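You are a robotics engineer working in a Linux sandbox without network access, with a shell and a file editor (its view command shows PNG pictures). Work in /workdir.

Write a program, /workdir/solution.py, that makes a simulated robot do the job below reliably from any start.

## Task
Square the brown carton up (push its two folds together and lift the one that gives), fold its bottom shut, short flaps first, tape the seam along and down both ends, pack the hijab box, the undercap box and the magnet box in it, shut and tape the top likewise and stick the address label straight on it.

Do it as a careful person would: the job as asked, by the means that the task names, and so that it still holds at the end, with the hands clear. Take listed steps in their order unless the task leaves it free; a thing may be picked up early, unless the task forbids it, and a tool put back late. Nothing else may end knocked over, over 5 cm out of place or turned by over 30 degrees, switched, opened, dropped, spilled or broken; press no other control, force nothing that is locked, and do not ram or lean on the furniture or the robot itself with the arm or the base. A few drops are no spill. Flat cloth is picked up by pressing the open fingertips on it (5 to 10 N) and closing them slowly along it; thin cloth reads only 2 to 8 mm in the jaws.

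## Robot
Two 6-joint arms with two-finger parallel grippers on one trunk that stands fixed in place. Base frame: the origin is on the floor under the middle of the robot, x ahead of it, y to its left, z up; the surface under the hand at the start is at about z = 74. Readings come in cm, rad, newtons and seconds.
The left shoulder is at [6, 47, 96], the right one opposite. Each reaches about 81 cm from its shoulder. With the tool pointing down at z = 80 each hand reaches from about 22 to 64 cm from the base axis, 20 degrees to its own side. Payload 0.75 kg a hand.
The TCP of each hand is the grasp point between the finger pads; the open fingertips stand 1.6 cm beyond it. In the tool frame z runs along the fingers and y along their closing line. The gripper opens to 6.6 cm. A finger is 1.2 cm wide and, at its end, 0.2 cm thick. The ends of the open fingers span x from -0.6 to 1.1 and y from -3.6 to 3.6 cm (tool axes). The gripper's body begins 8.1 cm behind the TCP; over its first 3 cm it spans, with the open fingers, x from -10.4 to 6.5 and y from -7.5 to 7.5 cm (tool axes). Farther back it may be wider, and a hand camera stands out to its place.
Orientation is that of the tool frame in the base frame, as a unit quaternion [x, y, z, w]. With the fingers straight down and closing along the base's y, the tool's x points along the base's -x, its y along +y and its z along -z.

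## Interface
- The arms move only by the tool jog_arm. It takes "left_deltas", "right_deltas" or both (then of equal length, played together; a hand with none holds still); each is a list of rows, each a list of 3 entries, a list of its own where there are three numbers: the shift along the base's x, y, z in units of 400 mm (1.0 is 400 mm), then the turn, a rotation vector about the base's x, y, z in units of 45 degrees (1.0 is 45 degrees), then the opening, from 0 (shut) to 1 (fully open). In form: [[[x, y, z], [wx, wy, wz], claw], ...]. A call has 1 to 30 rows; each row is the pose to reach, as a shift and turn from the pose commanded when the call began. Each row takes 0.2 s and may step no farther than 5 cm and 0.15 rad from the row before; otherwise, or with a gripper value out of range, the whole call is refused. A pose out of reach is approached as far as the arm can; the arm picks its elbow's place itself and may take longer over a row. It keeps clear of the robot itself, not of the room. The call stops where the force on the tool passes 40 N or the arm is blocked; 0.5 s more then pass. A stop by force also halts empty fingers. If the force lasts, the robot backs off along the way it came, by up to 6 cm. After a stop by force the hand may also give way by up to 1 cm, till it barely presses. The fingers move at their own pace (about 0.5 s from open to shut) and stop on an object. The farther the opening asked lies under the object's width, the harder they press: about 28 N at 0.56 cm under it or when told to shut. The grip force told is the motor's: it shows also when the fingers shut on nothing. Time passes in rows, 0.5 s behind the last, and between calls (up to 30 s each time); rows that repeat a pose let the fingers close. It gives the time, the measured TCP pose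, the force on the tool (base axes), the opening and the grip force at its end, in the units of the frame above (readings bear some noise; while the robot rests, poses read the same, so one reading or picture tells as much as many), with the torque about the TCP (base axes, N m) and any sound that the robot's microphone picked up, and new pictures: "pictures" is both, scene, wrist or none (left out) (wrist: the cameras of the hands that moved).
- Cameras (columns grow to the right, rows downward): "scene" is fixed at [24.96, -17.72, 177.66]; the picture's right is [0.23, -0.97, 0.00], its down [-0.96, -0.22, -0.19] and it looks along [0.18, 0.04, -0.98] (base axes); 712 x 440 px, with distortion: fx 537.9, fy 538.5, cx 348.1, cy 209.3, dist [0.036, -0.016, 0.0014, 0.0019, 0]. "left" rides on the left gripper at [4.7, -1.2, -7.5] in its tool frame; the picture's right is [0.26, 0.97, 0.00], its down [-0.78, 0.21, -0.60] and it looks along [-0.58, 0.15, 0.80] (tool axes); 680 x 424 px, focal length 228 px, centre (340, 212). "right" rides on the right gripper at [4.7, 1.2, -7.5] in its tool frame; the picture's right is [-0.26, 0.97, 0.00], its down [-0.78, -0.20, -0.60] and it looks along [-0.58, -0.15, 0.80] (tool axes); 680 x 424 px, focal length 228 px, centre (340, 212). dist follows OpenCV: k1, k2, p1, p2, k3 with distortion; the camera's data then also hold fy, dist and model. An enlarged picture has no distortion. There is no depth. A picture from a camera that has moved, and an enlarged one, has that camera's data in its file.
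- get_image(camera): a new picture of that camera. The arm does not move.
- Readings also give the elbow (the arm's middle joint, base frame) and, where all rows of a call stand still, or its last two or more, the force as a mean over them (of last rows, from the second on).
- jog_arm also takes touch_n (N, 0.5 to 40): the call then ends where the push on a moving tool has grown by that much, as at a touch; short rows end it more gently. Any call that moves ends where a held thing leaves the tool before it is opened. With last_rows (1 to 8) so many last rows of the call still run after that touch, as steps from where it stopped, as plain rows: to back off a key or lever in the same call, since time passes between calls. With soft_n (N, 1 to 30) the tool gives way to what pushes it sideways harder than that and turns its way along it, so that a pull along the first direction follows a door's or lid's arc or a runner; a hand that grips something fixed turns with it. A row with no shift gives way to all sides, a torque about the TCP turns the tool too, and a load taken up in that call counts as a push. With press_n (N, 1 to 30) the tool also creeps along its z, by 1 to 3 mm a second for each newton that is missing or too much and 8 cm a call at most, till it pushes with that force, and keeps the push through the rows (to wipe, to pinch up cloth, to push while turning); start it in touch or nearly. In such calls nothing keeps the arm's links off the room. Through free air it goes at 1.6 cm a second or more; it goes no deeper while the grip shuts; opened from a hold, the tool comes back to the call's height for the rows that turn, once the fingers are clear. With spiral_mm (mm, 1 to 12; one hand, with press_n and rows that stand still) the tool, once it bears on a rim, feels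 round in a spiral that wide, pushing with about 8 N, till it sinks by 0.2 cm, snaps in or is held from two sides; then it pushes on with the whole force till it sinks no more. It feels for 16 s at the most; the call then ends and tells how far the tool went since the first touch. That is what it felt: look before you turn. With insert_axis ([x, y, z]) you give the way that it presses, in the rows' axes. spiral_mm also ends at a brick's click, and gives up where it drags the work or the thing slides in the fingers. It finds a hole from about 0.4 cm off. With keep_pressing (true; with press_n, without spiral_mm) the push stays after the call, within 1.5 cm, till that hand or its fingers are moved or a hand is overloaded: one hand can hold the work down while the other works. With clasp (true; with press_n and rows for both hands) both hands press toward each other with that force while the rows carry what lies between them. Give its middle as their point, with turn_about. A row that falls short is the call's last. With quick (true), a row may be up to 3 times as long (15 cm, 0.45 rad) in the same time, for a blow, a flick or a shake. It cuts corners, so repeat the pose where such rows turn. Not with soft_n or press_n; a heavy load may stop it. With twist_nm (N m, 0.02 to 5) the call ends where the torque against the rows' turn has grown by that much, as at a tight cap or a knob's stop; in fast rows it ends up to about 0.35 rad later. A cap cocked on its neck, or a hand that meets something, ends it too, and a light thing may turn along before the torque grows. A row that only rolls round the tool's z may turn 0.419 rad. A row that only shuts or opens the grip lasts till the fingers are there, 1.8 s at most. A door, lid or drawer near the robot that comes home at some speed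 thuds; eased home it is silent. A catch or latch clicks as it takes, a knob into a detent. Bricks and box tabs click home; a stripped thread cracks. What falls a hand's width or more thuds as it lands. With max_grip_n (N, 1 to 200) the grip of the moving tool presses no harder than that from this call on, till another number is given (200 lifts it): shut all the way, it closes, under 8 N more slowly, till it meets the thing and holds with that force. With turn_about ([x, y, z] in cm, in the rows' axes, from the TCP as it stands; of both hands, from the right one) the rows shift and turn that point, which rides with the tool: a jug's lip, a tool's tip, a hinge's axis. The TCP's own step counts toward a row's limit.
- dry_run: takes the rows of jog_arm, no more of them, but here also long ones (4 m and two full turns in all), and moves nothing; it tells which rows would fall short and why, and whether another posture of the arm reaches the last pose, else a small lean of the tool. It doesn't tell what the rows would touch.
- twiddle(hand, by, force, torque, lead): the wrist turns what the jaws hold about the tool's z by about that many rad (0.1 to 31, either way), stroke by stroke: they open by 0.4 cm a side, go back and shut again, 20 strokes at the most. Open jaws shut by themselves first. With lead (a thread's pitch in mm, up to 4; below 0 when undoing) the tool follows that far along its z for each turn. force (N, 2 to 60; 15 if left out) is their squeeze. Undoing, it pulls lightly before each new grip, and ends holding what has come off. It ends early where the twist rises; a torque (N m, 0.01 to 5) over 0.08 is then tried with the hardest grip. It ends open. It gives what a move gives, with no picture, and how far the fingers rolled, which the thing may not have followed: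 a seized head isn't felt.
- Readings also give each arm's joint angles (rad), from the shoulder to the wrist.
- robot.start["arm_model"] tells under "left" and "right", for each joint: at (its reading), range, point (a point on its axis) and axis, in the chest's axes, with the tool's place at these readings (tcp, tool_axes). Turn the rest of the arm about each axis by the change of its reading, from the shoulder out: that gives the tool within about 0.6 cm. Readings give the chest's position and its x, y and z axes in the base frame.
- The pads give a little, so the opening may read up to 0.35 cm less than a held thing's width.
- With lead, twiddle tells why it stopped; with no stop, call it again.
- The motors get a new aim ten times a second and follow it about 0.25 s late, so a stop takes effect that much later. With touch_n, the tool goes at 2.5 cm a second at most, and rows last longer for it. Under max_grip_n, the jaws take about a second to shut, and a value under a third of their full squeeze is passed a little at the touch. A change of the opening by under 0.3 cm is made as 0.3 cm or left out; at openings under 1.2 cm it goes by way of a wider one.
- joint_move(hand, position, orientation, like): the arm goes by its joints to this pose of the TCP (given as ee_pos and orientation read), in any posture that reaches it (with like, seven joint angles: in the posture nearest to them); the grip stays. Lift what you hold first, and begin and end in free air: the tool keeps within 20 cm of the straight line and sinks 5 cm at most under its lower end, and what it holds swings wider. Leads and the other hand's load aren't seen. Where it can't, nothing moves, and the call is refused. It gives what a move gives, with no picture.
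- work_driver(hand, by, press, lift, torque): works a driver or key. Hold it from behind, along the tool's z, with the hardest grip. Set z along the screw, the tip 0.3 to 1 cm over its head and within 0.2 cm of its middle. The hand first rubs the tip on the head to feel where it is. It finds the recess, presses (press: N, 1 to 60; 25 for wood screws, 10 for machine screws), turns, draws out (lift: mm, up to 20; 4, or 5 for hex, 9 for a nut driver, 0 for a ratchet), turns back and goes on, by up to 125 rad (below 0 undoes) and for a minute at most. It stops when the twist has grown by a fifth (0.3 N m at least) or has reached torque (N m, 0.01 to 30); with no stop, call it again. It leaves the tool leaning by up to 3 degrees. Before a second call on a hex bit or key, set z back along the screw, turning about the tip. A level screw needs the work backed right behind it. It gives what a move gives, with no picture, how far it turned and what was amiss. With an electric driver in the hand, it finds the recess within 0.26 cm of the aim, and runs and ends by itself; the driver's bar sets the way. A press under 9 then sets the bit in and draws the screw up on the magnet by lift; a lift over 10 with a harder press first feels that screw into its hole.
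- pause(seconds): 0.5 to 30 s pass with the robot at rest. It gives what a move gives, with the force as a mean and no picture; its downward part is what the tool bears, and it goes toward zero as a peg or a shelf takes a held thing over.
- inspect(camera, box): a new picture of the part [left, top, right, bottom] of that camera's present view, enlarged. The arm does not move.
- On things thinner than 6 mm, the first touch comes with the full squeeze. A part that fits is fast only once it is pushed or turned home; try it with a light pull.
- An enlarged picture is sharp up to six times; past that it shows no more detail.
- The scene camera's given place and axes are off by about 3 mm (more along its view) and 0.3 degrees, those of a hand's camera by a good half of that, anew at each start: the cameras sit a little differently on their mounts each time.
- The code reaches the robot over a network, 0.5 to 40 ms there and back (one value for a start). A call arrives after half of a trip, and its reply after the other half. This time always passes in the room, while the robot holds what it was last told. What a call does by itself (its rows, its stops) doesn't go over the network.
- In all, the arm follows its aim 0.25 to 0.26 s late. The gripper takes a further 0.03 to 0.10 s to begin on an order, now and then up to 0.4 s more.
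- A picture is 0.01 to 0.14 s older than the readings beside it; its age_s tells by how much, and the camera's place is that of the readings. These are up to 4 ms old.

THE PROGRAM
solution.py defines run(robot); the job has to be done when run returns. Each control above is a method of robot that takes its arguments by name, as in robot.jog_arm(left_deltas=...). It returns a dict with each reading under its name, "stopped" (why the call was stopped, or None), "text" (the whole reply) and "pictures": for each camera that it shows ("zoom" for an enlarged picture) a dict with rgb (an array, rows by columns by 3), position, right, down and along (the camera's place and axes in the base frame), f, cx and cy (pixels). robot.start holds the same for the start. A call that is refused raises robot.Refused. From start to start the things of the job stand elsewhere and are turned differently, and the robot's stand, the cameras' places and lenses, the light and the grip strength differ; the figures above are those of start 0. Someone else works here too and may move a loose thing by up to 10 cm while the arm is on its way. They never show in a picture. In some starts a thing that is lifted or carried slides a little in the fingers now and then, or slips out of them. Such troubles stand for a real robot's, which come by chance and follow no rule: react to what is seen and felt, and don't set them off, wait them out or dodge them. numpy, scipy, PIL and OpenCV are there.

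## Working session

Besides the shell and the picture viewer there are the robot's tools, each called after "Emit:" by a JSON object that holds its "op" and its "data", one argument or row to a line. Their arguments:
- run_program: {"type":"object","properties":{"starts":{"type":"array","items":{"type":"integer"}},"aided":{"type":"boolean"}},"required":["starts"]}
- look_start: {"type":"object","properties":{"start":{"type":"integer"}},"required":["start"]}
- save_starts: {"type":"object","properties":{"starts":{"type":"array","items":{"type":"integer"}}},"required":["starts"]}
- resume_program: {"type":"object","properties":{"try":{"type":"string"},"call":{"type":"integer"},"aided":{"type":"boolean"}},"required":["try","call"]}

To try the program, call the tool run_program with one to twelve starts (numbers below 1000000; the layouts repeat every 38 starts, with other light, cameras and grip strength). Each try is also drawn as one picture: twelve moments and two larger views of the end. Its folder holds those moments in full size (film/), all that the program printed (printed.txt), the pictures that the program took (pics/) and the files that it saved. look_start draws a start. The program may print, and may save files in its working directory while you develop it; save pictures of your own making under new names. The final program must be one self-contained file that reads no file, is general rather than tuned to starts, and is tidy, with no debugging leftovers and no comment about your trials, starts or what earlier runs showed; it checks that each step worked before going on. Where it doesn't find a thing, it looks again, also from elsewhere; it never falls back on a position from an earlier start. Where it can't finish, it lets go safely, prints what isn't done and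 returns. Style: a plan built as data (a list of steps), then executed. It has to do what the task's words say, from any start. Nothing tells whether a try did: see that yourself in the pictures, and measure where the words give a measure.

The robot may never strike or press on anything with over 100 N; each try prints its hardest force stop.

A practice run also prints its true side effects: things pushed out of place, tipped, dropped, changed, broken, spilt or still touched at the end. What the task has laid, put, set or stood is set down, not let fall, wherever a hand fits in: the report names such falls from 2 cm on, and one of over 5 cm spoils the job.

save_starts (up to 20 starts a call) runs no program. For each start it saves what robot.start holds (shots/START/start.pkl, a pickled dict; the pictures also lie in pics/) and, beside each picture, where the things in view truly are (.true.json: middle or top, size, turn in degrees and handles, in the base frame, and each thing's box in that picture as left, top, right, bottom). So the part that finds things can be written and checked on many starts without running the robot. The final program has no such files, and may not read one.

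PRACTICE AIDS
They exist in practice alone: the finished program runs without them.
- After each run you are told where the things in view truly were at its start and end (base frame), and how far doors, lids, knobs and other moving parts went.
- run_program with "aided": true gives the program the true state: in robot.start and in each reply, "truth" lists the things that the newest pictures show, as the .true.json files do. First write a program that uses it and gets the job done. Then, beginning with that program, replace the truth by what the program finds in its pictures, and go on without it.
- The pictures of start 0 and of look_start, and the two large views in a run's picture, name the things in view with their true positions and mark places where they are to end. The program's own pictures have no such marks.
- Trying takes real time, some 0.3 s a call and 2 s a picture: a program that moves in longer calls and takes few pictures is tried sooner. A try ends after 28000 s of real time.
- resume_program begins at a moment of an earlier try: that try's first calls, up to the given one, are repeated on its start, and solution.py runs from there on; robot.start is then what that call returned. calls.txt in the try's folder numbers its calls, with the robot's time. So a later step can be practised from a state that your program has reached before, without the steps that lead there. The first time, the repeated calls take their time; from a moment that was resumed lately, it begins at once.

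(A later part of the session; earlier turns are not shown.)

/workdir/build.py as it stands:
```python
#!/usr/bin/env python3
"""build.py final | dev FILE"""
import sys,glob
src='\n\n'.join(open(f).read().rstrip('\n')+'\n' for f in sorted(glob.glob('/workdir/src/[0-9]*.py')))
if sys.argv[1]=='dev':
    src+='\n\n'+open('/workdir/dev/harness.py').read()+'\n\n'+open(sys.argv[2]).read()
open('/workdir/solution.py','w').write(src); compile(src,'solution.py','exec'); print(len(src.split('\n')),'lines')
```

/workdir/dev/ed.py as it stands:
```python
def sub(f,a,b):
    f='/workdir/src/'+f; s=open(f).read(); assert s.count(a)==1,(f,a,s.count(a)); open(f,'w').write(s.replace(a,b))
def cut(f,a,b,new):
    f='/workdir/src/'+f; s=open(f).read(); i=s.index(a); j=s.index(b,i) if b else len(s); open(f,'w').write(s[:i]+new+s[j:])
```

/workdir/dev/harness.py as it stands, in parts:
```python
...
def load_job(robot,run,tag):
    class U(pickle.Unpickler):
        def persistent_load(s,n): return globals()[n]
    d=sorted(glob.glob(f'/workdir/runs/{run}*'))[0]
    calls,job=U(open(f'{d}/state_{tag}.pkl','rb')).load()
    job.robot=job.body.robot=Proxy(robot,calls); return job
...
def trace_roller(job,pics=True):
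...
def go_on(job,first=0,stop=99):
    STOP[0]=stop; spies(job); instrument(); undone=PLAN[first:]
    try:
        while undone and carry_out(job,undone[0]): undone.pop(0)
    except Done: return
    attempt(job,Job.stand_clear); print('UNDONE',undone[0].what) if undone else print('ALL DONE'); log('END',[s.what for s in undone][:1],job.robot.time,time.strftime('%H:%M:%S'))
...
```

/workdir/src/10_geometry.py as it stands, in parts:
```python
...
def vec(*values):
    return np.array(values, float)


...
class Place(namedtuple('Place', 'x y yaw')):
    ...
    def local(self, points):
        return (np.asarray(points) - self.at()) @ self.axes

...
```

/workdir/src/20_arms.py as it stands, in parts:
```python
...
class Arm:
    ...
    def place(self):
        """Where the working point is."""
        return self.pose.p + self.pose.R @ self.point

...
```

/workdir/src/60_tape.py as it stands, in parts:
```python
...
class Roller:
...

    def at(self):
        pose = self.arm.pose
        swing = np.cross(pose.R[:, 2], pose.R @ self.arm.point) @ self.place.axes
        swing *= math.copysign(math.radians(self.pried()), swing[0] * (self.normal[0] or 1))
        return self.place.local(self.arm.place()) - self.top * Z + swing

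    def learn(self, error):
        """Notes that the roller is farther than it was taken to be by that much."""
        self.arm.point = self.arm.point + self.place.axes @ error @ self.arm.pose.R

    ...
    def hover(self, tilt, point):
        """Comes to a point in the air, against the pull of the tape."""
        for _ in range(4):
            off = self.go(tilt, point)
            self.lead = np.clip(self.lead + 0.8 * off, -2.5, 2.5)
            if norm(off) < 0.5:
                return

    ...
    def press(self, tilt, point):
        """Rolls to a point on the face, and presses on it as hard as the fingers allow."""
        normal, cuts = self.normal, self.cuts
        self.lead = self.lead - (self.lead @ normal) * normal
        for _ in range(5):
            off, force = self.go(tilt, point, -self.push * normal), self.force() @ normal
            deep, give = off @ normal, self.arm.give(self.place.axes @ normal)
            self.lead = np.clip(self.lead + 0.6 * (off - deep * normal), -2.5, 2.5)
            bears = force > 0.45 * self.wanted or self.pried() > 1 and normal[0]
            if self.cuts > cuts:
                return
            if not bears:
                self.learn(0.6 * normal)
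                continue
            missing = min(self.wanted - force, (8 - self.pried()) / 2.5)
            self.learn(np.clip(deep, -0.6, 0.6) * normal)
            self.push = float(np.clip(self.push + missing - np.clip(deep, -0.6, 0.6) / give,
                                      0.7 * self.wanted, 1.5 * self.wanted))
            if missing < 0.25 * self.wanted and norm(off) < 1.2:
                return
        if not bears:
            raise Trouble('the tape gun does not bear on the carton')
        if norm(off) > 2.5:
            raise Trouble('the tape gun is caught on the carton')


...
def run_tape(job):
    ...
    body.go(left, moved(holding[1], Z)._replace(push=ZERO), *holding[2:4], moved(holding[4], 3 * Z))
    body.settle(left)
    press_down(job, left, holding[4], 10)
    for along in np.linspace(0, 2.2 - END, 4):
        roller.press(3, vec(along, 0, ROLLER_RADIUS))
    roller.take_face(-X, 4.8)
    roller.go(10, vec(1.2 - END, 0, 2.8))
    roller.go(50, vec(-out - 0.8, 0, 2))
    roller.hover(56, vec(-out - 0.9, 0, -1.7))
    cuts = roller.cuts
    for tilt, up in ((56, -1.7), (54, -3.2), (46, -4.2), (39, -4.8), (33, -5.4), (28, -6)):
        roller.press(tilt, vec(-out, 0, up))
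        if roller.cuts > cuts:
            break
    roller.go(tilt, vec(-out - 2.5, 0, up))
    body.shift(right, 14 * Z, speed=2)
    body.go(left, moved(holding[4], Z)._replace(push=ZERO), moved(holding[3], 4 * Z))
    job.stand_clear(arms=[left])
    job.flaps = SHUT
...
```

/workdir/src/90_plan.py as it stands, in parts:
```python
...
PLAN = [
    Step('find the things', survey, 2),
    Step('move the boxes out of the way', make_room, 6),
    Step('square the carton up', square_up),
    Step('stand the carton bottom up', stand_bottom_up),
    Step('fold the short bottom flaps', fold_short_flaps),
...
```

```bash
cd /workdir; cat dev/harness.py; ./lg 124 200 | tail -60; cat gl
```

```text
import pickle,time,json,sys,traceback,os,glob
np.set_printoptions(precision=2, suppress=True, linewidth=160)
LOGF=None
def log(*a):
    global LOGF
    LOGF=LOGF or open('log.txt','w'); print(*a,file=LOGF,flush=True)
class Proxy:
    def __init__(s,robot,calls=0): s._r=robot; s.start=robot.start; s.Refused=robot.Refused; s.calls=calls; s.truth={}; s.time=robot.start.get('time',0); s._note(robot.start)
    def _note(s,r):
        if r.get('truth'):
            s.newest=r['truth']
            for t in r['truth']: s.truth[t['name']]=dict(t,call=s.calls)
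        s.time=r.get('time',s.time)
    def __getattr__(s,name):
        f=getattr(s._r,name)
        def call(**k):
            s.calls+=1; r=f(**k); s._note(r)
            x=' | '.join(l for l in r['text'].split('\n') if l and not l.startswith(('time','left_','right_','chest','left joints allow','right joints allow','stop')))
            if name in('jog_arm','joint_move','pause') and (r.get('stopped') or x): log(f'   !! call {s.calls}',r.get('stopped') or '',x[:200])
            return r
        return call
def pack_state(o):
    return o
def save_job(job,tag):
    r=job.robot; job.robot=job.body.robot=None; wm=job.body.__dict__.pop('move',None)
    mod=sys.modules.get(Job.__module__)
    try:
        import io
        class P(pickle.Pickler):
            def persistent_id(s,o):
                if isinstance(o,type) and globals().get(o.__name__) is o and o.__module__==Job.__module__: return o.__name__
                if callable(o) and getattr(o,'__name__',None) and globals().get(o.__name__) is o and getattr(o,'__module__',None)==Job.__module__: return o.__name__
        with open(f'state_{tag}.pkl','wb') as f: P(f).dump((r.calls,job))
    finally:
        job.robot=job.body.robot=r
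        if wm: job.body.move=wm
    log(f'== saved {tag} call {r.calls} t={r.time:.0f}')
def load_job(robot,run,tag):
    class U(pickle.Unpickler):
        def persistent_load(s,n): return globals()[n]
    d=sorted(glob.glob(f'/workdir/runs/{run}*'))[0]
    calls,job=U(open(f'{d}/state_{tag}.pkl','rb')).load()
    job.robot=job.body.robot=Proxy(robot,calls); return job
def tr(job,name):
    return job.robot.truth.get(name)

def truth_carton(job):
    o={t['name'][13:] or 'front wall':t for t in job.robot.newest if t['name'].startswith('brown') and 'centre' in t}
    ang={''.join(w[0] for w in k.split()):round(t['now']) for k,t in o.items() if 'now' in t}
    P=None; f=o.get('front wall')
    if f and f['centre'][2]<75: P=Place(*f['centre'][:2],f['yaw'])
    elif f and job.carton:
        yaw=job.carton.yaw+wrap(f['yaw']-job.carton.yaw,180); c=vec(*f['centre']); n=heading(yaw+90)
        P=Place(*(c+n*7.55*np.sign((job.carton.at()-c)@n))[:2],yaw)
    return P,ang,f and (f['centre'][2],f['tilt'])
def spy(name,show):
    f=globals()[name]
    def g(*a,**k):
        t=time.time(); r=f(*a,**k); log('  ',name,show(r,*a),f'{time.time()-t:.1f}s'); return r
    g.__name__=name; globals()[name]=g
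JOB=[None]
def rnd(x): return None if x is None else np.round(np.array(x,float),1).tolist()
def keep(kind,view,**k):
    job=JOB[0]; os.makedirs('views',exist_ok=True)
    pickle.dump(dict(kind=kind,rgb=view.rgb,eye=view.eye,axes=view.axes,focal=view.focal,centre=view.centre,lens=view.lens,balance=view.balance,truth=job.robot.newest,**k),open(f'views/{job.robot.calls:04d}_{kind}.pkl','wb'))
def spies(job):
    JOB[0]=job
    def tc(): P,a,z=truth_carton(job); return f'TRUE {rnd(P)} {a} {z}'
    def flat(r,view,*a): return f'{rnd(r)} TRUE {rnd(truth_carton(job)[0])}'
    def lying(r,view,guess,reach,angles): keep('lying',view,guess=tuple(guess),reach=reach,angles=list(angles),true=rnd(truth_carton(job)[0])); return f'{r and (rnd(r[0]),r[1])} {tc()}'
    def standing(r,view,rim,guess,flaps,reach): keep('standing',view,rim=rim,guess=tuple(guess),flaps=tuple(flaps),reach=reach,true=rnd(truth_carton(job)[0])); return f'{r and (rnd(r[0]),tuple(r[1]))} {tc()}'
    spy('fit_flat_carton',flat); spy('fit_lying_carton',lying); spy('fit_standing_carton',standing)
def steps(job,*fs):
    for f in fs:
        name=getattr(f,'__name__',None) or f.func.__name__
        log('>>',name,f'call {job.robot.calls} t={job.robot.time:.0f}')
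        try: f(job)
        except Exception as e:
            log(traceback.format_exc()[-700:]); print('FAILED',name,repr(e)); save_job(job,'fail'); return False
        save_job(job,f'{job.robot.calls}')
    return True
def watch(job,fn):
    m=job.body.move
    def move(*a,**k):
        r=m(*a,**k); fn(); return r
    job.body.move=move
def wrist_zoom(job,arm,point,px=60):
    v=job.wrist_view(arm); c=v.project(point); b=np.r_[c-(px*1.6,px),c+(px*1.6,px)]; b=np.clip(b,0,np.r_[v.size,v.size])
    job.robot.inspect(camera=arm.hand,box=b.round().astype(int).tolist())
class Done(Exception): pass

def walls(job):
    return {''.join(w[0] for w in (t['name'][13:] or 'f w').split()):(rnd(t['centre']),round(t.get('yaw',0)),round(t.get('tilt',0)),round(t.get('now',0))) for t in job.robot.newest if t['name'].startswith('brown') and 'centre' in t and ('wall' in t['name'] or t['name']=='brown carton')}
def chop(job,fn,n=3):
    m=job.body.move
    def move(w,**k):
        r=True
        for i in range(0,len(w),n):
            r=m(w[i:i+n],**k); fn()
            if not r: break
        return r
    job.body.move=move
def nosweep(job):
    s=job.body._sweep
    def sweep_(*a):
        m=job.body.__dict__.pop('move',None); s(*a)
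        if m: job.body.move=m
    job.body._sweep=sweep_
def roller_true(job,place,top):
    t=next((t for t in job.robot.newest if t['name']=='red tape gun'),None)
    if not t or not t.get('handles'): return None
    c=vec(*t['centre']); d=unit(c-vec(*t['handles'][0])); n=place.n; w=unit(-n+d*(d@n)); a=turn(w,-10.9)@d; l=np.cross(w,a)
    return rnd(place.local(c+14.2*a-5*l)-top*Z),round(math.degrees(math.asin(a@place.u))),round(math.degrees(math.asin(a@n)))
def trace_roller(job,pics=True):
    g=Roller.go
    def go(s,tilt,point,push=ZERO):
        r=g(s,tilt,point,push); t=''
        if pics:
            job.robot.get_image(camera='scene'); P,ang,_=truth_carton(job); P=P or s.place
            t=f"TRUE {roller_true(job,P,s.top)}"
        log('   go',job.robot.calls,rnd(point),tilt,round(norm(push),1),'at',rnd(s.at()),'lead',rnd(s.lead),'pt',rnd(s.arm.point-(GUN_ROLLER-GUN_HOLD.p)@GUN_HOLD.R),'F',rnd(s.force()),'pry',round(s.pried()),t,job.body.heard)
        return r
    Roller.go=go
    si=Roller.sight
    def sight(s): p=s.arm.point; si(s); log("   sight",rnd(s.arm.point-p))
    Roller.sight=sight
def eye_at(job,arm,eye,target,px=None):
    best=max((best_posture(arm.hand,[p])[1],i,p) for i,top in enumerate((Z,X,-X,Y,-Y,-Z+0.01*X)) for p in [camera_pose(arm.hand,eye,target,top)._replace(grip=1)] if job.room.clearance(outer_points(p))>1.5 and outer_points(p)[:,2].min()>TABLE+1.5)
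    log('eye',best[:2]); job.body.reach(arm,best[2]); job.body.go(arm,Pose())
    if px: wrist_zoom(job,arm,target,px)
    else: job.wrist_view(arm)
def show_tape(job):
    top=job.rim+.2; P=job.carton
    job.stand_clear(); job.zoom(P.at(0,0,top),10)
    for arm,s in((job.left,-1),(job.right,1)):
        if not len(arm.extent): eye_at(job,arm,P.at(s*24,0,top+8),P.at(s*11.3,0,top-2),90)
    job.stand_clear()

def truth_box(job,box):
    t=next((t for t in job.robot.newest if t['name']==box.name),None)
    return t and (rnd(t['centre']),t['yaw'],t.get('tilt'))
def instrument():
    global attempt, carry_out
    att,co=attempt,carry_out
    def attempt(job,action):
        def logged(job):
            try: action(job)
            except Exception as e:
                log(f'XX call {job.robot.calls}',repr(e),' < '.join(f'{f.name}:{f.lineno}' for f in traceback.extract_tb(e.__traceback__)[:0:-1][:5])); raise
        return att(job,logged)
    def carry_out(job,step):
        i=[k for k,s in enumerate(PLAN) if s is step][0]; save_job(job,f's{i}'); log('>>',i,step.what,f'call {job.robot.calls} t={job.robot.time:.0f}',time.strftime('%H:%M:%S'))
        if i>=STOP[0]: raise Done
        return co(job,step)
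    spy('look_closely',lambda r,job,box,place:f'{box.name} {rnd(r)} exp {rnd(place)} TRUE {truth_box(job,box)}')
    spy('hold_now',lambda r,job,box,hold:f'slid {rnd(r.p-hold.p)} {rnd(np.degrees(rotvec(r.R@hold.R.T)))} open {job.left.opening}')
STOP=[99]
def go_on(job,first=0,stop=99):
    STOP[0]=stop; spies(job); instrument(); undone=PLAN[first:]
    try:
        while undone and carry_out(job,undone[0]): undone.pop(0)
    except Done: return
    attempt(job,Job.stand_clear); print('UNDONE',undone[0].what) if undone else print('ALL DONE'); log('END',[s.what for s in undone][:1],job.robot.time,time.strftime('%H:%M:%S'))
def gun_in_hand(job,pic=False):
    job.robot.get_image(camera='scene'); t=next((t for t in job.robot.newest if t['name']=='red tape gun'),None)
    if pic or not t: job.robot.get_image(camera='right'); t=t or next((t for t in job.robot.newest if t['name']=='red tape gun'),None)
    p=job.right.pose
    if not t or not t.get('handles'): log('   gun not seen',job.right.opening); return
    c=(vec(*t['centre'])-p.p)@p.R; h=(vec(*t['handles'][0])-p.p)@p.R; d=c-h
    log('   gun',job.robot.calls,'centre',rnd(c),'handle',rnd(h),'droop',round(math.degrees(math.atan2(d[2],abs(d[0])))),'open',job.right.opening,'tilt',t['tilt'])
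/workdir/runs/124_start1
>> 6 tape the bottom call 193 t=387
   stand ([38 -5.1 -52.3] (50 90 50 90 0)) TRUE [37.9 -5.5 -53] {fbf: 53 rbf: 92 rw: 91 bbf: 53 lw: 91 lbf: 92} (86.6 90)
   gun hold True [0.2 0 0.1] -4.6 2.16
   confirm [1.1 0.2 0] -2 0.53 0.53
   gun hold True [-0.5 0 1.2] 8.3 2.16
   go 220 [15.5 0 1] -32 0 at [15.5 -0 0.9] lead [0 0 0] pt [-0.4 0 1.5] F [0.1 0.9 1] pry 0 TRUE ([14.7 -0.3 0.6] -32 -1) 
   sight score 0.89 [-1.1 -0.6 0] 1.3
   sight [0.7 1 -0.5]
   go 223 [14.7 0 -5] -32 0 at [14.7 0.1 -5] lead [-0 0 0.1] pt [0.3 1 1] F [-0.2 2 0.1] pry 0 TRUE ([15.1 0.6 -5.2] -31 0) 
   go 225 [12.5 0 -5] -32 3.5 at [12.5 -0 -5.6] lead [0 -0 0.1] pt [0.3 1 1] F [2.4 2.2 -0.1] pry 2 TRUE ([12.5 0.5 -5.4] -32 -1) 
   go 227 [12.5 0 -5] -32 5.6 at [12.4 -0.2 -5.4] lead [0 -0 0.4] pt [0.3 1 1] F [4.4 1.6 -0.3] pry 2 TRUE ([12.5 0.3 -5.3] -31 -2) 
   go 229 [12.5 0 -3.2] -32 5.6 at [12.5 0.3 -3.1] lead [0 0.1 0.7] pt [0.3 0.9 1] F [4.4 3.2 -0.8] pry 2 TRUE ([12.7 0.9 -3.2] -30 -1) heard: rip
   go 231 [12.5 0 -1.4] -32 5.8 at [12.4 0.2 -1.3] lead [0 -0.1 0.6] pt [0.3 0.9 1] F [4.1 4.9 -1.5] pry 2 TRUE ([12.5 0.9 -1.4] -31 0) heard: rip
   go 233 [12.8 0 2.6] -28 0 at [12.7 0.1 2.4] lead [0 0 0] pt [0.2 0.8 0.9] F [-0.7 2.8 -0.6] pry 0 TRUE ([13 0.7 1.8] -27 -1) 
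   go 235 [8.3 0 2.6] 0 0 at [9.2 0 2.2] lead [0 0 0] pt [0.2 0.8 0.9] F [0.3 1.8 -0.4] pry 0 TRUE ([10.1 0.8 2.2] 4 -1) 
   go 237 [8.3 0 2.6] 0 0 at [8.4 0 2.4] lead [-0.7 -0 0.3] pt [0.2 0.8 0.9] F [0.1 1.7 1.3] pry 0 TRUE ([9.1 0.7 2.6] 3 -1) 
   go 239 [8.3 0 1.2] 3 7.5 at [9.2 -0.4 0.9] lead [-0.8 -0 0] pt [0.2 0.8 0.9] F [0.3 -0.3 7] pry 2 TRUE ([9.3 0.2 1.1] 7 -2) heard: rip
   go 241 [5.5 0 1.2] 3 8 at [6.6 0.2 1.2] lead [-1.3 0.2 0] pt [-0.1 0.7 0.9] F [1.8 -0.7 6] pry 0 TRUE ([7.4 0.9 1.1] 9 -1) heard: rip
   go 243 [5.5 0 1.2] 3 10.7 at [6 0.2 1.2] lead [-2 0.1 0] pt [-0.1 0.7 0.9] F [1.9 -0.9 7] pry 0 TRUE ([6.8 0.5 1.1] 10 -2) 
   go 245 [2.8 0 1.2] 3 12.3 at [3.2 -0 1.2] lead [-2.3 -0 0] pt [-0 0.7 0.9] F [2.2 -1.3 7.7] pry 0 TRUE ([4.3 0.4 1.1] 10 -2) heard: rip
   go 251 [0 0 1.2] 3 12.8 at [0.1 0 1.2] lead [-2.5 -0 0] pt [-0 0.8 0.9] F [1.7 0.4 8.6] pry 0 TRUE ([1.3 0.4 1.1] 10 -1) heard: rip
   go 253 [-3 0 1.2] 3 12.7 at [-3 0.1 1.2] lead [-2.5 -0 0] pt [0 0.8 0.9] F [1.9 -0.4 8.9] pry 0 TRUE ([-1.8 0.3 1.1] 10 -2) heard: rip
   go 255 [-6.1 0 1.2] 3 12.3 at [-6.2 0 1.2] lead [-2.5 -0.1 0] pt [0 0.8 0.9] F [2.1 -0.9 8.2] pry 0 TRUE ([-5 0 1.1] 9 -2) heard: rip
   go 257 [-9.1 0 1.2] 3 12.6 at [-9 0.1 1.2] lead [-2.4 -0.1 0] pt [0 0.8 0.9] F [2 -0.1 8.5] pry 0 TRUE ([-7.8 0.2 1.1] 9 -2) heard: rip
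   go 259 [-10.1 0 2.8] 10 0 at [-9.1 0.1 2.5] lead [0 0 0] pt [0 0.8 0.9] F [0 0 2.8] pry 0 TRUE ([-7.9 0.3 2.5] 15 -2) 
   go 261 [-13.3 0 2] 50 0 at [-12.5 0.6 3.1] lead [0 0 0] pt [0 0.8 0.9] F [-1 1.7 1.6] pry 0 TRUE ([-11.5 0.5 3.9] 56 -1) 
   go 263 [-13.4 0 -1.7] 56 0 at [-12.8 0.7 -0.4] lead [0 0 0] pt [0 0.8 0.9] F [-1 1.3 1.8] pry 0 TRUE ([-12.1 0.5 0.3] 61 -1) heard: rip
   go 265 [-13.4 0 -1.7] 56 0 at [-13.4 0.1 -1.5] lead [-0.4 -0.6 -1] pt [0 0.8 0.9] F [-1.1 1.1 1.8] pry 0 TRUE ([-12.5 0.1 -0.6] 61 -1) 
   go 267 [-12.5 0 -1.7] 56 3.8 at [-13.8 0.2 -3.8] lead [0 -0.6 -1.2] pt [0 0.8 0.9] F [-5.5 1.3 1.9] pry 8 TRUE ([-12.6 -0.1 -2.5] 56 0) heard: rip
   go 269 [-12.5 0 -1.7] 56 3.9 at [-13.2 0.3 -2.7] lead [0 -0.7 0] pt [0.5 0.5 1] F [-4.7 2.6 0.8] pry 8 TRUE ([-12.5 -0.1 -1.3] 56 -1) heard: rip
   go 271 [-12.5 0 -1.7] 56 4.8 at [-12.4 0.3 -1.4] lead [0 -1 0.6] pt [1.1 0.2 1.1] F [-4.4 2.5 1] pry 8 TRUE ([-12.6 -0.2 -0.1] 55 -2) 
   go 273 [-12.5 0 -3.2] 54 4.6 at [-8.5 0.6 -0] lead [0 -1.2 0.5] pt [0.9 0.2 1.1] F [-0.1 0.2 3] pry 2 TRUE ([-8.7 -0.3 1.1] 65 -5) heard: rip
   go 275 [-12.5 0 -3.2] 54 6.1 at [-7.2 0.5 -0.3] lead [0 -1.5 -1.4] pt [0.4 0.5 0.9] F [0.1 -1.7 5.2] pry 2 TRUE ([-6.9 -0.6 1] 70 -6) heard: rip
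   go 277 [-12.5 0 -3.2] 54 7.2 at [-6.8 0.2 -1.4] lead [0 -1.8 -2.5] pt [-0.1 0.7 0.8] F [0.6 -3.2 6.1] pry 4 TRUE ([-5.3 -1.1 1.2] 73 -7) heard: rip
   go 279 [-12.5 0 -3.2] 54 7.2 at [-6.9 0.1 -1.7] lead [0 -2 -2.5] pt [-0.7 0.9 0.7] F [0.5 -2.9 6.4] pry 4 TRUE ([-4.6 -1.1 1.1] 74 -7) 
   go 281 [-12.5 0 -3.2] 54 7.2 at [-7.3 0.1 -2.4] lead [0 -2 -2.5] pt [-1.3 1.1 0.6] F [0.6 -3 6.5] pry 6 TRUE ([-4 -1.1 1.1] 74 -7) 
XX call 281 Trouble(the tape gun is caught on the carton) press:1998 < run_tape:2057 < tape_seam:2110
   !! call 283  heard: snap
   gun hold True [0.1 0 0.2] -2.7 2.16
END [tape the bottom] 507.5
#!/bin/bash
# gl run from to : compact roller trace
./lg $1 200 | grep "^   go" | awk -v a=$2 -v b=$3 '$2>=a && $2<=b' | cut -c7-170 | sed 's/ pt \[[^]]*\]//; s/ lead \[[^]]*\]//; s/heard: //; s/pry 0//; s/-0\b\([] ]\)/0\1/g'
```

```bash
cd /workdir; cp -r src src_bak6; cd dev; python - <<'E'
from ed import *
f='60_tape.py'
cut(f,"    def at(self):\n        pose = self.arm.pose","    def learn(self, error):","""    def at(self):
        return self.place.local(self.arm.place()) - self.top * Z

""")
sub(f,"""            self.lead = np.clip(self.lead + 0.6 * (off - deep * normal), -2.5, 2.5)
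""","""            self.lead = np.clip(self.lead + 0.6 * (off - deep * normal), -2.5, 2.5)
            self.lead -= min(0.0, self.lead @ ahead) * ahead
""")
sub(f,"""        normal, cuts = self.normal, self.cuts
""","""        normal, ahead, cuts = self.normal, np.cross(self.normal, Y), self.cuts
""")
sub(f,"roller.hover(56, vec(-out - 0.9, 0, -1.7))","roller.hover(56, vec(-out - 0.9, 0, -2.1))")
sub(f,"((56, -1.7), (54, -3.2), (46, -4.2), (39, -4.8), (33, -5.4), (28, -6))","((56, -2.1), (54, -3.3), (46, -4.2), (39, -4.8), (33, -5.4), (28, -6))")
E
cd ..; cat dev/ed.py; python -c "
import numpy as np
X,Y,Z=np.eye(3)
print(np.cross(X,Y),np.cross(Z,Y),np.cross(-X,Y))"
cat > dev/r5.py <<'E'
def run(robot):
    job=load_job(robot,'122_start1','s6'); trace_roller(job,True)
    PLAN[6]=PLAN[6]._replace(tries=1)
    go_on(job,6,7)
E
python build.py dev dev/r5.py
```

```text
def sub(f,a,b):
    f='/workdir/src/'+f; s=open(f).read(); assert s.count(a)==1,(f,a,s.count(a)); open(f,'w').write(s.replace(a,b))
def cut(f,a,b,new):
    f='/workdir/src/'+f; s=open(f).read(); i=s.index(a); j=s.index(b,i) if b else len(s); open(f,'w').write(s[:i]+new+s[j:])
[0. 0. 1.] [-1.  0.  0.] [ 0.  0. -1.]
2830 lines
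```

Emit:
{"op": "resume_program", "data": {
  "try": "122_start1",
  "call": 193,
  "aided": true
}}

```text
start 1: the program ran to its end; ended at 471 s after 59 calls; force stops 0; side effects: none; picture: runs/125_start1/film.png
truly, at the start (base frame, cm): brown carton middle [47.6, -5.5, 74.2], turned -75.0 degrees; hijab box middle [52.5, 12.8, 75.9], turned -165.0 degrees; brown carton inside top [43.3, -6.6, 81.8], turned -75.0 degrees; undercap box middle [57.2, 25.8, 75.7], turned -105.0 degrees; magnet box middle [37.5, 27.2, 75.3], turned -15.0 degrees; address label middle [69.2, 20.1, 81.5], turned -93.0 degrees; rung bracket middle [43.3, 40.5, 76.1], turned -90.0 degrees; rung bracket middle [49.1, 40.5, 76.1], turned -86.0 degrees; rung bracket middle [37.5, 40.5, 76.1], turned -94.0 degrees; rung bracket middle [54.9, 40.5, 76.1], turned -94.0 degrees; rung middle [51.5, 45.7, 75.9], turned 0.0 degrees; rung bracket middle [60.7, 40.5, 76.1], turned -90.0 degrees; brown carton left bottom flap middle [38.5, -4.3, 74.8], turned to 0.0 degrees (shut 90.0, open 0.0); brown carton front bottom flap middle [39.1, -7.8, 74.2], turned to 0.0 degrees (shut 90.0, open 0.0); rung middle [51.5, 50.5, 75.9], turned 0.0 degrees; brown carton back bottom flap middle [43.0, -22.3, 75.1], turned to 0.0 degrees (shut 90.0, open 0.0)
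truly, at the end (base frame, cm): brown carton middle [31.7, -9.3, 86.6], turned -51.0 degrees; hijab box middle [49.5, 34.4, 75.9], turned -162.0 degrees; brown carton inside top [37.7, -4.5, 91.1], turned -51.0 degrees; undercap box middle [56.8, 28.7, 75.7], turned -163.0 degrees; magnet box middle [37.5, 27.2, 75.3], turned -15.0 degrees; address label middle [69.2, 20.1, 81.5], turned -93.0 degrees; rung bracket middle [37.5, 40.5, 76.1], turned -94.0 degrees; rung bracket middle [43.3, 40.5, 76.1], turned -90.0 degrees; rung bracket middle [49.1, 40.5, 76.1], turned -86.0 degrees; brown carton left wall middle [30.9, 4.2, 86.6], turned to 88.7 degrees (shut 90.0, open 0.0); brown carton left bottom flap middle [33.2, 1.1, 91.2], turned to 91.5 degrees (shut 90.0, open 0.0); rung middle [51.5, 45.7, 75.9], turned 0.0 degrees; red tape gun middle [51.8, -40.9, 76.9], turned -1.0 degrees; rung bracket middle [54.9, 40.5, 76.1], turned -94.0 degrees; rung middle [51.5, 50.5, 75.9], turned 0.0 degrees; brown carton back bottom flap middle [41.5, -1.8, 94.0], turned to 53.3 degrees (shut 90.0, open 0.0)
truly, parts that move: brown carton left bottom flap turns from 90 (shut) to 0 (open) degrees: 0 at the start, 0 to 91.6 on the way, 91.5 at the end; brown carton front bottom flap turns from 90 (shut) to 0 (open) degrees: 0 at the start, 0 to 90.4 on the way, 53.3 at the end; brown carton back bottom flap turns from 90 (shut) to 0 (open) degrees: 0 at the start, 0 to 90.4 on the way, 53.3 at the end; brown carton right bottom flap turns from 90 (shut) to 0 (open) degrees: 91.6 at the start, 91.4 to 91.6 on the way, 91.4 at the end; brown carton right wall turns from 90 (shut) to 0 (open) degrees: 90.6 at the start, 88.7 to 90.6 on the way, 88.7 at the end; brown carton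 left wall turns from 90 (shut) to 0 (open) degrees: 90.6 at the start, 88.7 to 90.6 on the way, 88.7 at the end; brown carton right top flap turns from 90 (shut) to 0 (open) degrees: 0 at the start, 0 to 0 on the way, 0 at the end; brown carton front top flap turns from 90 (shut) to 0 (open) degrees: -0.8 at the start, -0.8 to 0.4 on the way, -0.3 at the end
Trying to tape the bottom: the arm stopped (a pose was out of reach).
UNDONE tape the bottom
```

```bash
cd /workdir; ./lg 125 200 | tail -40 | cut -c1-190
```

```text
/workdir/runs/125_start1
>> 6 tape the bottom call 193 t=387
   stand ([38 -5.1 -52.3] (50 90 50 90 0)) TRUE [37.9 -5.5 -53] {fbf: 53 rbf: 92 rw: 91 bbf: 53 lw: 91 lbf: 92} (86.6 90)
   gun hold True [0.2 0 0.1] -7.1 2.16
   confirm [1.1 0.2 0] -2 0.53 0.53
   gun hold True [-0.4 0 1] 4 2.16
   go 220 [15.5 0 1] -32 0 at [15.6 0 1] lead [0 0 0] pt [-0.6 0 2.2] F [0.1 2.6 -0] pry 0 TRUE ([14.6 -0.3 0.8] -32 -1) 
   sight score 0.9 [-1.1 -0.8 0] 1.3
   sight [0.8 0.9 -0.6]
   go 223 [14.7 0 -5] -32 0 at [14.6 -0.1 -5] lead [-0.1 -0 -0] pt [0.2 0.9 1.6] F [0.2 0 1.3] pry 0 TRUE ([15 0.3 -5.2] -32 -2) 
   go 225 [12.5 0 -5] -32 3.5 at [12.1 -0 -5.1] lead [0 0.1 -0] pt [0.2 0.9 1.6] F [2.9 0.4 1] pry 2 TRUE ([12.6 0.5 -5.3] -32 -2) 
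   go 227 [12.5 0 -5] -32 4.5 at [12.4 0.1 -5] lead [0 0.1 0] pt [-0 0.6 1.6] F [4.3 1.5 0.6] pry 2 TRUE ([12.3 0.6 -5.3] -32 -1) 
   go 229 [12.5 0 -3.2] -32 4.6 at [12.4 0.2 -3.3] lead [0 0 0] pt [-0.1 0.5 1.5] F [4.1 3.8 -1] pry 2 TRUE ([12.5 0.7 -3.7] -31 -1) heard: rip
   go 231 [12.5 0 -1.4] -32 4.9 at [12.3 0.1 -1.3] lead [0 -0.1 0.1] pt [-0.1 0.5 1.5] F [4.3 3.1 -0.4] pry 2 TRUE ([12.5 0.8 -2] -30 -1) 
   go 233 [12.8 0 2.6] -28 0 at [12.6 -0 2.5] lead [0 0 0] pt [-0.2 0.3 1.5] F [-0.7 1.9 -0.1] pry 2 TRUE ([12.2 0.7 1.8] -27 -1) heard: rip
   !! call 234  right hand out of reach approached as far as the arm can: row 11 (row 11: the arm cant take that pose from this posture; short by 0.4 cm and 0.035 rad)
XX call 234 Trouble(the arm stopped (a pose was out of reach)) move:437 < go:441 < go:1947 < go:2770 < hover:1956
   !! call 235  right hand out of reach approached as far as the arm can: row 4 (row 4: the arm cant take that pose from this posture; short by 0.5 cm and 0.017 rad)
   !! call 236  heard: snap
   gun hold True [0.1 0 0.2] -7.5 2.16
END [tape the bottom] 471.3
```

```bash
cd /workdir; cat src/50_carton.py
```

```text
# --------------------------------------------------------------------------------------------
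# Making up the carton
# --------------------------------------------------------------------------------------------

SQUARE_ANGLES = range(60, 121, 3)
MOVABLE = ['carton'] + [box.name for box in BOXES]
FOLD_GRIP = 0.6
OUTER_FINGER, INNER_FINGER = (vec(0, side * FOLD_GRIP * OPENING / 2, TIP) for side in (-1, 1))


def each_side(job, pose):
    """A waypoint for both hands: pose is given 1 for the left hand and -1 for the right."""
    return {job.left: pose(1), job.right: pose(-1)}


def lifted(waypoint, height):
    return {arm: moved(pose, height * Z) for arm, pose in waypoint.items()}


def note_carton(job, place, height):
    job.carton = place
    half = SIDE - FLAP * sin_cos(min(job.flaps.near, job.flaps.far, 0))[0] if job.rim else TUBE
    job.room.blocks['carton'] = Block(place, 2 * END, 2 * half, height)


def find_lying_carton(job):
    place, angle = job.find('squared carton', lambda view: fit_lying_carton(
        view, job.carton, 8, SQUARE_ANGLES), job.carton.at(up=8), 19)
    note_carton(job, place.shifted(WIDTH / 2 * sin_cos(angle)[1]), WIDTH + 0.5)
    return angle


def find_carton(job, expected=None):
    """Finds the standing carton and how its flaps stand."""
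    def fit(view):
        fits = (fit_standing_carton(view, job.rim, job.carton, expected or job.flaps, reach) for reach in (11, 22))
        return next(filter(None, fits), None)

    place, job.flaps = job.find('carton', fit, job.carton.at(up=job.rim - 3), 18)
    note_carton(job, place, job.rim + FLAP * max(sin_cos(angle)[1] for angle in job.flaps[:4]))


def confirm_carton(job):
    """Makes sure that nobody has moved the squared carton while the hands were on their way."""
    faces = standing_carton(job.rim, job.flaps) if job.rim else lying_carton(90)
    edges = Edges(job.look()).without_robot()
    seen, score = edges.fit(faces, job.carton, 10, 20)
    here = edges.fit(faces, job.carton, 0.8, 2)[1]
    log('   confirm', rnd(job.carton.local(seen.at())), round(seen.yaw - job.carton.yaw), round(score, 2), round(here, 2))
    if not seen.near(job.carton, 1.5, 4) and score > 1.15 * here:
        raise Trouble('the carton is no longer where it was')


def squaring_poses(job, place):
    """The left fingers as a stop at one fold, and the outer right finger behind the other."""
    lifter = lean(-place.u, 20, 90)
    behind = place.at(LENGTH / 2 + WIDTH + 1.2, -1)
    return {job.left: tip_at(place.at(-LENGTH / 2 - 1, -1), lean(place.u, 36, -90), 0),
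            job.right: Pose(behind - lifter @ OUTER_FINGER, lifter, FOLD_GRIP)}


# Where both hands hold the carton's ends: how high and how far across, how far they are rolled
# about its length, and how far each is tilted about the line through its fingertips.
# The fingertips bear the carton's weight only at tilts up to about 15 degrees.
Hold = namedtuple('Hold', 'up across roll tilts')
LYING_HOLD, STOOD_UP_HOLD = Hold(10.2, -2, 0, (10, 10)), Hold(TUBE + 2, 2.5, 90, (8, -8))
FLIP_HOLD, FLIPPED_HOLD = Hold(11, 0, 188, (-11, -11)), Hold(6.85, 0, 8, (11, 11))
SHIFTING_HOLD = Hold(14.5, 0, 90, (10, -12))


def clasp(job, place, hold, gap=0.0, squeeze=0.0):
    """Both hands with their fingertips on the carton's ends."""
    def pose(side):
        way = side * place.u
        R = turn(-place.u, hold.roll) @ lean(way, 90 - hold.tilts[side < 0])
        return tip_at(place.at(0, hold.across, hold.up) - (END + 0.05 + gap) * way, R, 0.6, squeeze * way)

    return each_side(job, pose)


def cradle(job, place, gap=0.0, squeeze=0.0):
    """Both hands with their open fingers astride two opposite corners of the upright carton."""
    def pose(side):
        way, corner = side * unit(place.u - place.n), place.at(-side * END, side * SIDE, 7)
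        return tip_at(corner + (1.9 - gap) * way, lean(way, 50), 0.7, squeeze * unit(place.at(up=7) - corner))

    return each_side(job, pose)


def flat_points(place):
    along = (-LENGTH / 2, LENGTH / 2 + WIDTH)
    return place.world(grid(along, (-TUBE, TUBE), 1, 1.5).reshape(-1, 3))


def hands_points(waypoints):
    return np.vstack([outer_points(pose) for waypoint in waypoints for pose in waypoint.values()])


def squaring_points(job, place):
    """The low points that the carton and the hands take up while it is squared and picked up."""
    hands = [squaring_poses(job, place)] + [clasp(job, place, LYING_HOLD, gap) for gap in (0, 2)]
    leaning = np.vstack([grid((-LENGTH / 2 - up,) * 2, (-TUBE, TUBE), up, 1.5)[0] for up in range(9)])
    return np.vstack([flat_points(place), hands_points(hands), place.world(leaning)])


def squaring_place(job):
    places = [Place(max(40.0, job.room.edge + 9), y, -90) for y in range(-17, -5)]
    return max(places, key=lambda place: (
        min(2.0, job.room.clearance(squaring_points(job, place), MOVABLE)),
        -abs(place.y - min(job.carton.y, -13))))


def floor_points(place):
    return place.world(grid((-END - 1.5, END + 1.5), (-SIDE - 1.5, SIDE + 1.5), 1, 1.5).reshape(-1, 3))


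def bottom_up_place(upright):
    """The place for work on the bottom that goes with a place for work on the upright carton."""
    return Place(upright.x, min(upright.y, -6), -52)


def working_place(job):
    return job.standing if job.rim == UPRIGHT else bottom_up_place(job.standing)


def standing_points(job, place):
    """The low points that the standing carton takes up, and the hands that shift it."""
    return np.vstack([floor_points(place), floor_points(bottom_up_place(place)),
                      hands_points([cradle(job, place, 2)])])


def flipping_points(job, place):
    """The low points that the carton and the hands take up while it is turned over."""
    hands = [clasp(job, place, hold, gap) for hold in (FLIP_HOLD, FLIPPED_HOLD) for gap in (0, 2)]
    return np.vstack([floor_points(place), hands_points(hands)])


def roomiest(job, places, points, enough):
    """Those of the places whose points keep that clear of the fixed things, or come nearest to it."""
    room = [min(enough, job.room.clearance(points(job, place), MOVABLE)) for place in places]
    return [place for place, clearance in zip(places, room) if clearance > max(room) - 0.3]


def standing_places(job):
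    """Places where both arms can work on the upright carton, the best first."""
    return roomiest(job, [Place(max(x, job.room.edge + 7), y, yaw)
                          for x, y, yaw in ((37, -4, -49), (37, -6, -50), (36, -8, -51))], standing_points, 0)


def flipping_places(job):
    """Places where both arms can turn the carton over and then shift it, the best first."""
    places = [Place(max(x, job.room.edge + 8), y, -73)
              for x, y in ((41, -10), (39, -13), (37, -16), (42, -7), (42, -4))]
    return roomiest(job, [place for place in places if slack('left', cradle(job, place)[job.left]) > 4],
                    flipping_points, 1.5)


def sliding_poses(job, place, up=1.1, push=0):
    """Both hands with their fingertips on the flat carton, near its two ends."""
    return {job.left: tip_at(place.at(-6, 0, up), lean(place.u, 36, -90), 0, -push * Z),
            job.right: tip_at(place.at(17, 0, up), lean(-place.u, 15), 0, -push * Z)}


def next_slide(job, start, goal):
    """The hands' poses for a slide, and its end. The right hand alone brings it within reach."""
    def both_reach(place):
        pose = sliding_poses(job, place)[job.left]
        return slack('left', pose) > 6 and job.room.clearance(outer_points(pose), MOVABLE) > 1

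    def right_only(place, up=1.1, push=0):
        return {job.right: sliding_poses(job, place.shifted(WIDTH / 2 - 17), up, push)[job.right]}

    if both_reach(start):
        return partial(sliding_poses, job), goal
    ways = [start.toward(goal, share)._replace(yaw=start.yaw) for share in np.linspace(0, 1, 9)]
    first = next((index for index, place in enumerate(ways) if both_reach(place)), 8)
    return right_only, ways[min(first + 1, 8)]


def slide_flat_carton(job):
    """Slides the flat carton under the fingertips to where both hands can work on it."""
    body, goal = job.body, job.squaring
    for _ in range(6):
        find_flat_carton(job)
        start = job.carton
        if start.near(goal, 1.5, 5):
            return
        hands, end = next_slide(job, start, goal)
        body.travel([hands(start, 5), hands(end)])
        body.settle(*hands(start))
        seen = fit_flat_carton(job.look(), start, 2, 5)
        if seen and seen.near(start, 1, 3):
            body.move([hands(start), hands(start, push=6)], speed=1)
            body.move([hands(start.toward(end, share), push=6) for share in np.linspace(0.2, 1, 5)],
                      speed=1, spin=0.05)
            body.move([hands(end), hands(end, 8)], speed=2)
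    raise Trouble('the flat carton does not slide into place')


def on_arc(hinge, u, angle, radius=WIDTH):
    sin, cos = sin_cos(angle)
    return hinge + radius * (cos * u + sin * Z)


def raise_fold(job, finger_height):
    """Pushes the two folds together and lifts the right one until the carton is square.

    Gives the hinge that the fold turns about, or None if the carton stayed flat.
    """
    body, left, right, u = job.body, job.left, job.right, job.carton.u
    down = squaring_poses(job, job.carton)
    body.travel([lifted(down, 7), down])
    body.move([lifted(down, 1.5)])
    body.settle(left, right)
    seen = fit_flat_carton(job.look(), job.carton, 2, 5)
    if not seen or not seen.near(job.carton, 0.7, 2.5):
        body.move([lifted(down, 8)])
        return None
    right.point = OUTER_FINGER
    body.move([lifted(down, 0.9)], speed=0.6)
    body.touch_down(body.arms, 1.75, 0.25)
    body.move([{left: Pose(left.pose.p - 0.3 * Z), right: Pose(right.pose.p + finger_height * Z)}],
              speed=0.7)
    for _ in range(3):
        body.shift(right, -0.65 * u)
        body.level(right)
    body.shift(right, -1.8 * u, speed=0.7)
    hinge = right.place() - WIDTH * u - 0.52 * Z

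    def arc(angle, inward, ahead=0.5):
        return right.at(on_arc(hinge, u, angle, WIDTH - inward) - ahead * u, down[right].R)

    body.go(right, arc(14, 1.8, 0), arc(14, 0, 4), speed=0.6)
    body.go(right, arc(25, 2.8), arc(40, 2.2), arc(55, 1.6), speed=1.2)
    seen = fit_lying_carton(job.zoom(job.carton.at(4, 0, 6), 22), job.carton, 2, range(2, 80, 4))
    if seen and seen[1] > 30:
        body.go(right, arc(65, 1.4), arc(75, 1.3), arc(86, 1.3), speed=1.2)
        return hinge
    body.go(right, arc(40, 1), arc(20, 0), arc(10, -1), arc(10, -3), speed=1.2)
    body.move([lifted(down, 8)], speed=2)
    right.empty()
    return None


def bend_past_square(job, hinge):
    """Rolls the right hand out of the fold onto the top wall, and leans the carton over with it."""
    body, left, right, place = job.body, job.left, job.right, job.carton
    fold, stop, u = right.place(), left.goal.p, place.u
    angle = math.degrees(math.acos((fold - hinge) @ u / WIDTH))
    body.go(right, right.at(fold, turn(place.n, 6) @ lean(place.n, 0), push=-4 * u - 6 * Z), spin=0.06)
    right.point = INNER_FINGER
    hinge = fold - FOLD_GRIP * OPENING * u + 0.3 * Z - on_arc(ZERO, u, angle)

    def on_top(angle, down, ahead=0.0):
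        return right.at(on_arc(hinge, u, angle), turn(place.n, -10) @ lean(place.n, 18),
                        push=-ahead * u - down * Z)

    body.go(right, on_top(angle, 12, 4), spin=0.06)
    body.go(left, Pose(stop - 2 * u + Z), Pose(stop - 14 * u + 14 * Z))
    body.go(right, on_top(92, 12, 4), on_top(102, 11, 2.5), on_top(112, 9.5, 1), on_top(123, 8),
            on_top(135, 7), speed=1.2)
    body.wait(30)
    body.go(right, on_top(122, 5), on_top(110, 3), on_top(98, 2), on_top(92, 0), speed=1.2)
    body.shift(right, 6 * Z, speed=2)
    right.empty()


def square_up(job):
    for finger_height in (0.88, 0.8, 0.96, 0.88, 0.72, 1.04):
        slide_flat_carton(job)
        hinge = raise_fold(job, finger_height)
        if hinge is not None:
            break
    else:
        raise Trouble('the flat carton does not open')
    bend_past_square(job, hinge)
    note_carton(job, job.carton, WIDTH + 0.5)
    if abs(find_lying_carton(job) - 90) > 13:
        raise Trouble('the carton does not stay square')


def move_carton(job, stages, force):
    """Squeezes the carton between both hands and takes it through the stages.

    Each stage gives the hands' poses for a gap to the carton or a squeeze on it.
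    """
    body, first, last = job.body, stages[0], stages[-1]
    spread = job.rim and min(job.flaps.near, job.flaps.far) < -15
    approach = [lifted(first(9), 12), first(9), first(2)] if spread else [lifted(first(4), 16), first(2)]
    retreat = [last(9), lifted(last(9), 12)] if spread else [last(4), lifted(last(6), 16)]
    way = first(0, 1)[job.left].push
    body.travel(approach + [stage() for stage in stages])
    confirm_carton(job)
    body.move(approach[1:])
    body.settle(job.left, job.right)
    body.move([first()], speed=1)
    squeeze = force
    for _ in range(4):
        body.move([first(0, squeeze)], speed=1)
        missing = force - (job.right.force() - job.left.force()) @ way / 2
        squeeze = float(np.clip(squeeze + 1.1 * missing, 0, force + 6))
        if abs(missing) < 1:
            break
    else:
        body.move(approach[::-1], speed=2)
        raise Trouble('the hands do not get hold of the carton')
    body.move([stage(0, squeeze) for stage in stages[:-1]], speed=2)
    body.move([last(0, squeeze), last(), last(2)], speed=1)
    body.move(retreat, speed=3, may_stop=True)


def carry_carton(job, stages, force):
    """Carries the carton by its ends through places, each with its hold."""
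    move_carton(job, [partial(clasp, job, *stage) for stage in stages], force)


def raised(hold, height):
    return hold._replace(up=hold.up + height)


def stand_bottom_up(job):
    """Lifts the squared carton by its ends and stands it on its open top flaps."""
    job.rim = None
    find_lying_carton(job)
    start, goal = job.carton, working_place(job)
    over, high = goal._replace(yaw=start.yaw), raised(STOOD_UP_HOLD, 5.5)
    stages = [(start, LYING_HOLD), (start, LYING_HOLD._replace(up=high.up))]
    stages += [(over, Hold(high.up, 2.5 * roll / 45 - 2.5, roll, (10 - roll / 9,) * 2))
               for roll in range(0, 91, 10)]
    stages += [(over.toward(goal, share), high._replace(tilts=(8 * share, -8 * share)))
               for share in np.linspace(0.1, 1, 10)]
    carry_carton(job, stages + [(goal, raised(STOOD_UP_HOLD, up)) for up in (2, -0.2)], 5)
    job.rim, job.flaps = BOTTOM_UP, OPEN
    note_carton(job, goal, 2 * TUBE)
    find_carton(job)


def shift_carton(job, goal, distance=2.0, angle=3.5):
    """Brings the standing carton to a place, unless it is near enough.

    Each further try aims off by what the last one missed by.
    """
    aim = goal
    find_carton(job)
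    for _ in range(3):
        if job.carton.near(goal, distance, angle):
            return
        way = [job.carton.toward(aim, share) for share in np.linspace(0, 1, 7)]
        if job.rim == UPRIGHT:
            move_carton(job, [partial(cradle, job, place) for place in way], 4)
        else:
            stages = [(place, raised(SHIFTING_HOLD, 1.5)) for place in way]
            carry_carton(job, [(way[0], SHIFTING_HOLD), *stages, (aim, SHIFTING_HOLD)], 5)
        note_carton(job, aim, job.room.blocks['carton'].height)
        find_carton(job)
        aim = Place(*(aim + np.clip(np.subtract(goal, job.carton), (-1, -1, -4), (1, 1, 4))))
    if not job.carton.near(goal, distance + 1, angle + 3):
        raise Trouble('the carton does not come to its place')


def turn_over(job):
    """Lifts the carton by its ends and turns it from its top flaps onto its taped bottom."""
    job.rim, job.flaps, goal = BOTTOM_UP, SHUT, job.flipping
    shift_carton(job, goal)
    start = job.carton
    stages = [(start.toward(goal, share), Hold(18.5, 0, 188 - 180 * share, (-11 * sin_cos(180 * share)[1],) * 2))
              for share in np.linspace(0, 1, 19)]
    carry_carton(job, [(start, FLIP_HOLD)] + stages + [(goal, raised(FLIPPED_HOLD, up)) for up in (2, -0.4)], 7)
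    job.rim, job.flaps = UPRIGHT, OPEN
    note_carton(job, goal, UPRIGHT + FLAP)
    find_carton(job)


def fold_short_flaps(job, angle=152):
    """Folds both short flaps in and pinches each against its wall, so that they stay down."""
    shift_carton(job, working_place(job), 3, 6)
    body, place, hinge = job.body, job.carton, job.rim - 0.35

    def at(inward, up, push_in=0, push_down=0, grip=1.0):
        def pose(side):
            way = side * place.u
            return tip_at(place.at(0, 3, hinge + up) + (inward - END + 0.2) * way, lean(place.n, 20),
                          grip, push_in * way - push_down * Z)
        return each_side(job, pose)

    body.travel([at(-7, 10), at(1.4, -2.8)])
    confirm_carton(job)
    body.move([at(-7, 6)])
    body.settle(job.left, job.right)
    body.move([at(-4.5, 5.7), at(-3.4, 5.5, 2), at(-1, 4.5, 2, 2), at(1, 2.7, 1, 3),
               at(1.6, 0.5, 0, 3), at(1.4, -2.8, 0, 3)], speed=1.5)
    spans = {arm: min(OPENING, 0.55 + (TABLE + hinge + 0.4 - arm.place()[2])
                      * math.tan(math.radians(180 - angle))) for arm in body.arms}
    body.move([{arm: at(span / 2 - 0.2, -2.8, 0, 2, 1 + (span / OPENING - 1) * share)[arm]
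                for arm, span in spans.items()} for share in (0.3, 0.6, 1)], hold=4, may_stop=True)
    body.wait(10)
    body.move([at(1.2, -2.8)], hold=2, may_stop=True)
    body.move([at(1.2, 2), at(-5, 11)], speed=2)
    find_carton(job, SHORT_FOLDED)
    if min(job.flaps.left, job.flaps.right) < 60:
        raise Trouble('the short flaps do not stay down')


def on_long_flaps(job, angles, sense, gap=0.0, wide=0.0):
    """The shut fingers at the far flap (left hand) and the near one, and the ways in which they push.

    sense is 1 to fold the flaps in and -1 to spread them. wide takes the hands farther apart.
    """
    place = job.carton

    def pose(side):
        inward, (sin, cos) = -side * place.n, sin_cos(angles[side < 0])
        along, way = sin * inward + cos * Z, sense * (cos * inward - sin * Z)
        swing, tilt, offset = (-30, 55 - 9 * max(sin, 0), 0.9 + 0.6 * sense) if side > 0 else (115, 35, 0)
        hinge = place.at(offset, 0, job.rim) - (SIDE - wide * min(sin, 0)) * inward
        tip = hinge + 5.6 * along - (gap + 0.15 + 0.45 * cos) * way
        return tip_at(tip, lean(heading(place.yaw + swing), tilt, -90 * side), 0, way)

    return each_side(job, pose)


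def pushing(waypoint, forces):
    return {arm: pose._replace(push=forces.get(arm, 0) * pose.push) for arm, pose in waypoint.items()}


def bend_long_flaps(job, first, last, rest):
    """Turns both long flaps at once, pushing as hard as it takes to keep up with them.

    The angles are those of the far flap and the near one. The hands leave them at the angles rest.
    Tells whether the flaps gave way.
    """
    body, sense, spans = job.body, np.sign(last - rest)[0], np.abs(last - first)

    def beside(angles, gap=0.0, wide=0.0):
        return pushing(on_long_flaps(job, angles, sense, gap, wide), {})

    entry = [lifted(beside(first, 3.5, 3), 6), beside(first, 3.5, 3), beside(first, 3.5)]
    body.travel(entry + [beside(first), beside(last)])
    confirm_carton(job)
    body.move(entry[1:])
    body.settle(job.left, job.right)
    body.move([beside(first, 0.3)], speed=1.5)
    forces = dict.fromkeys(body.arms, 4.5)
    for turned in np.linspace(12, spans.max(), 1 + int(spans.max() / 14)):
        waypoint = on_long_flaps(job, first + sense * np.minimum(turned, spans), sense)
        for _ in range(3):
            free = body.move([pushing(waypoint, forces)], speed=1.5, may_stop=True)
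            lags = {arm: (pose.p - arm.pose.p) @ pose.push for arm, pose in waypoint.items()}
            for arm, pose in waypoint.items():
                more = np.clip(0.7 * lags[arm] / arm.give(pose.push), -2.5, 2.5)
                forces[arm] = float(np.clip(forces[arm] + more, 0, 10))
            if max(lags.values()) < 0.7 or not free:
                break
        if sum(lags.values()) > 3 or not free:
            body.move(entry[::-1], speed=1.5)
            return False
    body.wait(10)
    leaving = [beside(angles) for angles in np.linspace(last, rest, 7)] + [lifted(beside(rest, 1), 6)]
    for arms in ([job.left], [job.right]) if sense > 0 else [body.arms]:
        body.move([{arm: waypoint[arm] for arm in arms} for waypoint in leaving], speed=1.5)
    return True


def fold_long_flaps(job):
    shift_carton(job, working_place(job), 3, 5)
    folded = bend_long_flaps(job, vec(job.flaps.far, job.flaps.near), vec(90, 90), vec(20, 20))
    find_carton(job, AJAR if folded else None)
    if not folded and max(job.flaps.near, job.flaps.far) < 15:
        fold_short_flaps(job)
    if not folded or min(job.flaps.near, job.flaps.far) < 30:
        raise Trouble('the long flaps do not fold down')


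def spread_long_flaps(job):
    """Bends the long flaps outward, so that the hand that packs fits between them."""
    shift_carton(job, job.standing)
    bend_long_flaps(job, np.minimum((job.flaps.far, job.flaps.near), 0), vec(-66, -74), vec(-10, -10))
    find_carton(job, Flaps(-SPREAD, 0, -SPREAD, 0))
    if max(job.flaps.near, job.flaps.far) > -20:
        raise Trouble('the long flaps do not stay spread')
```

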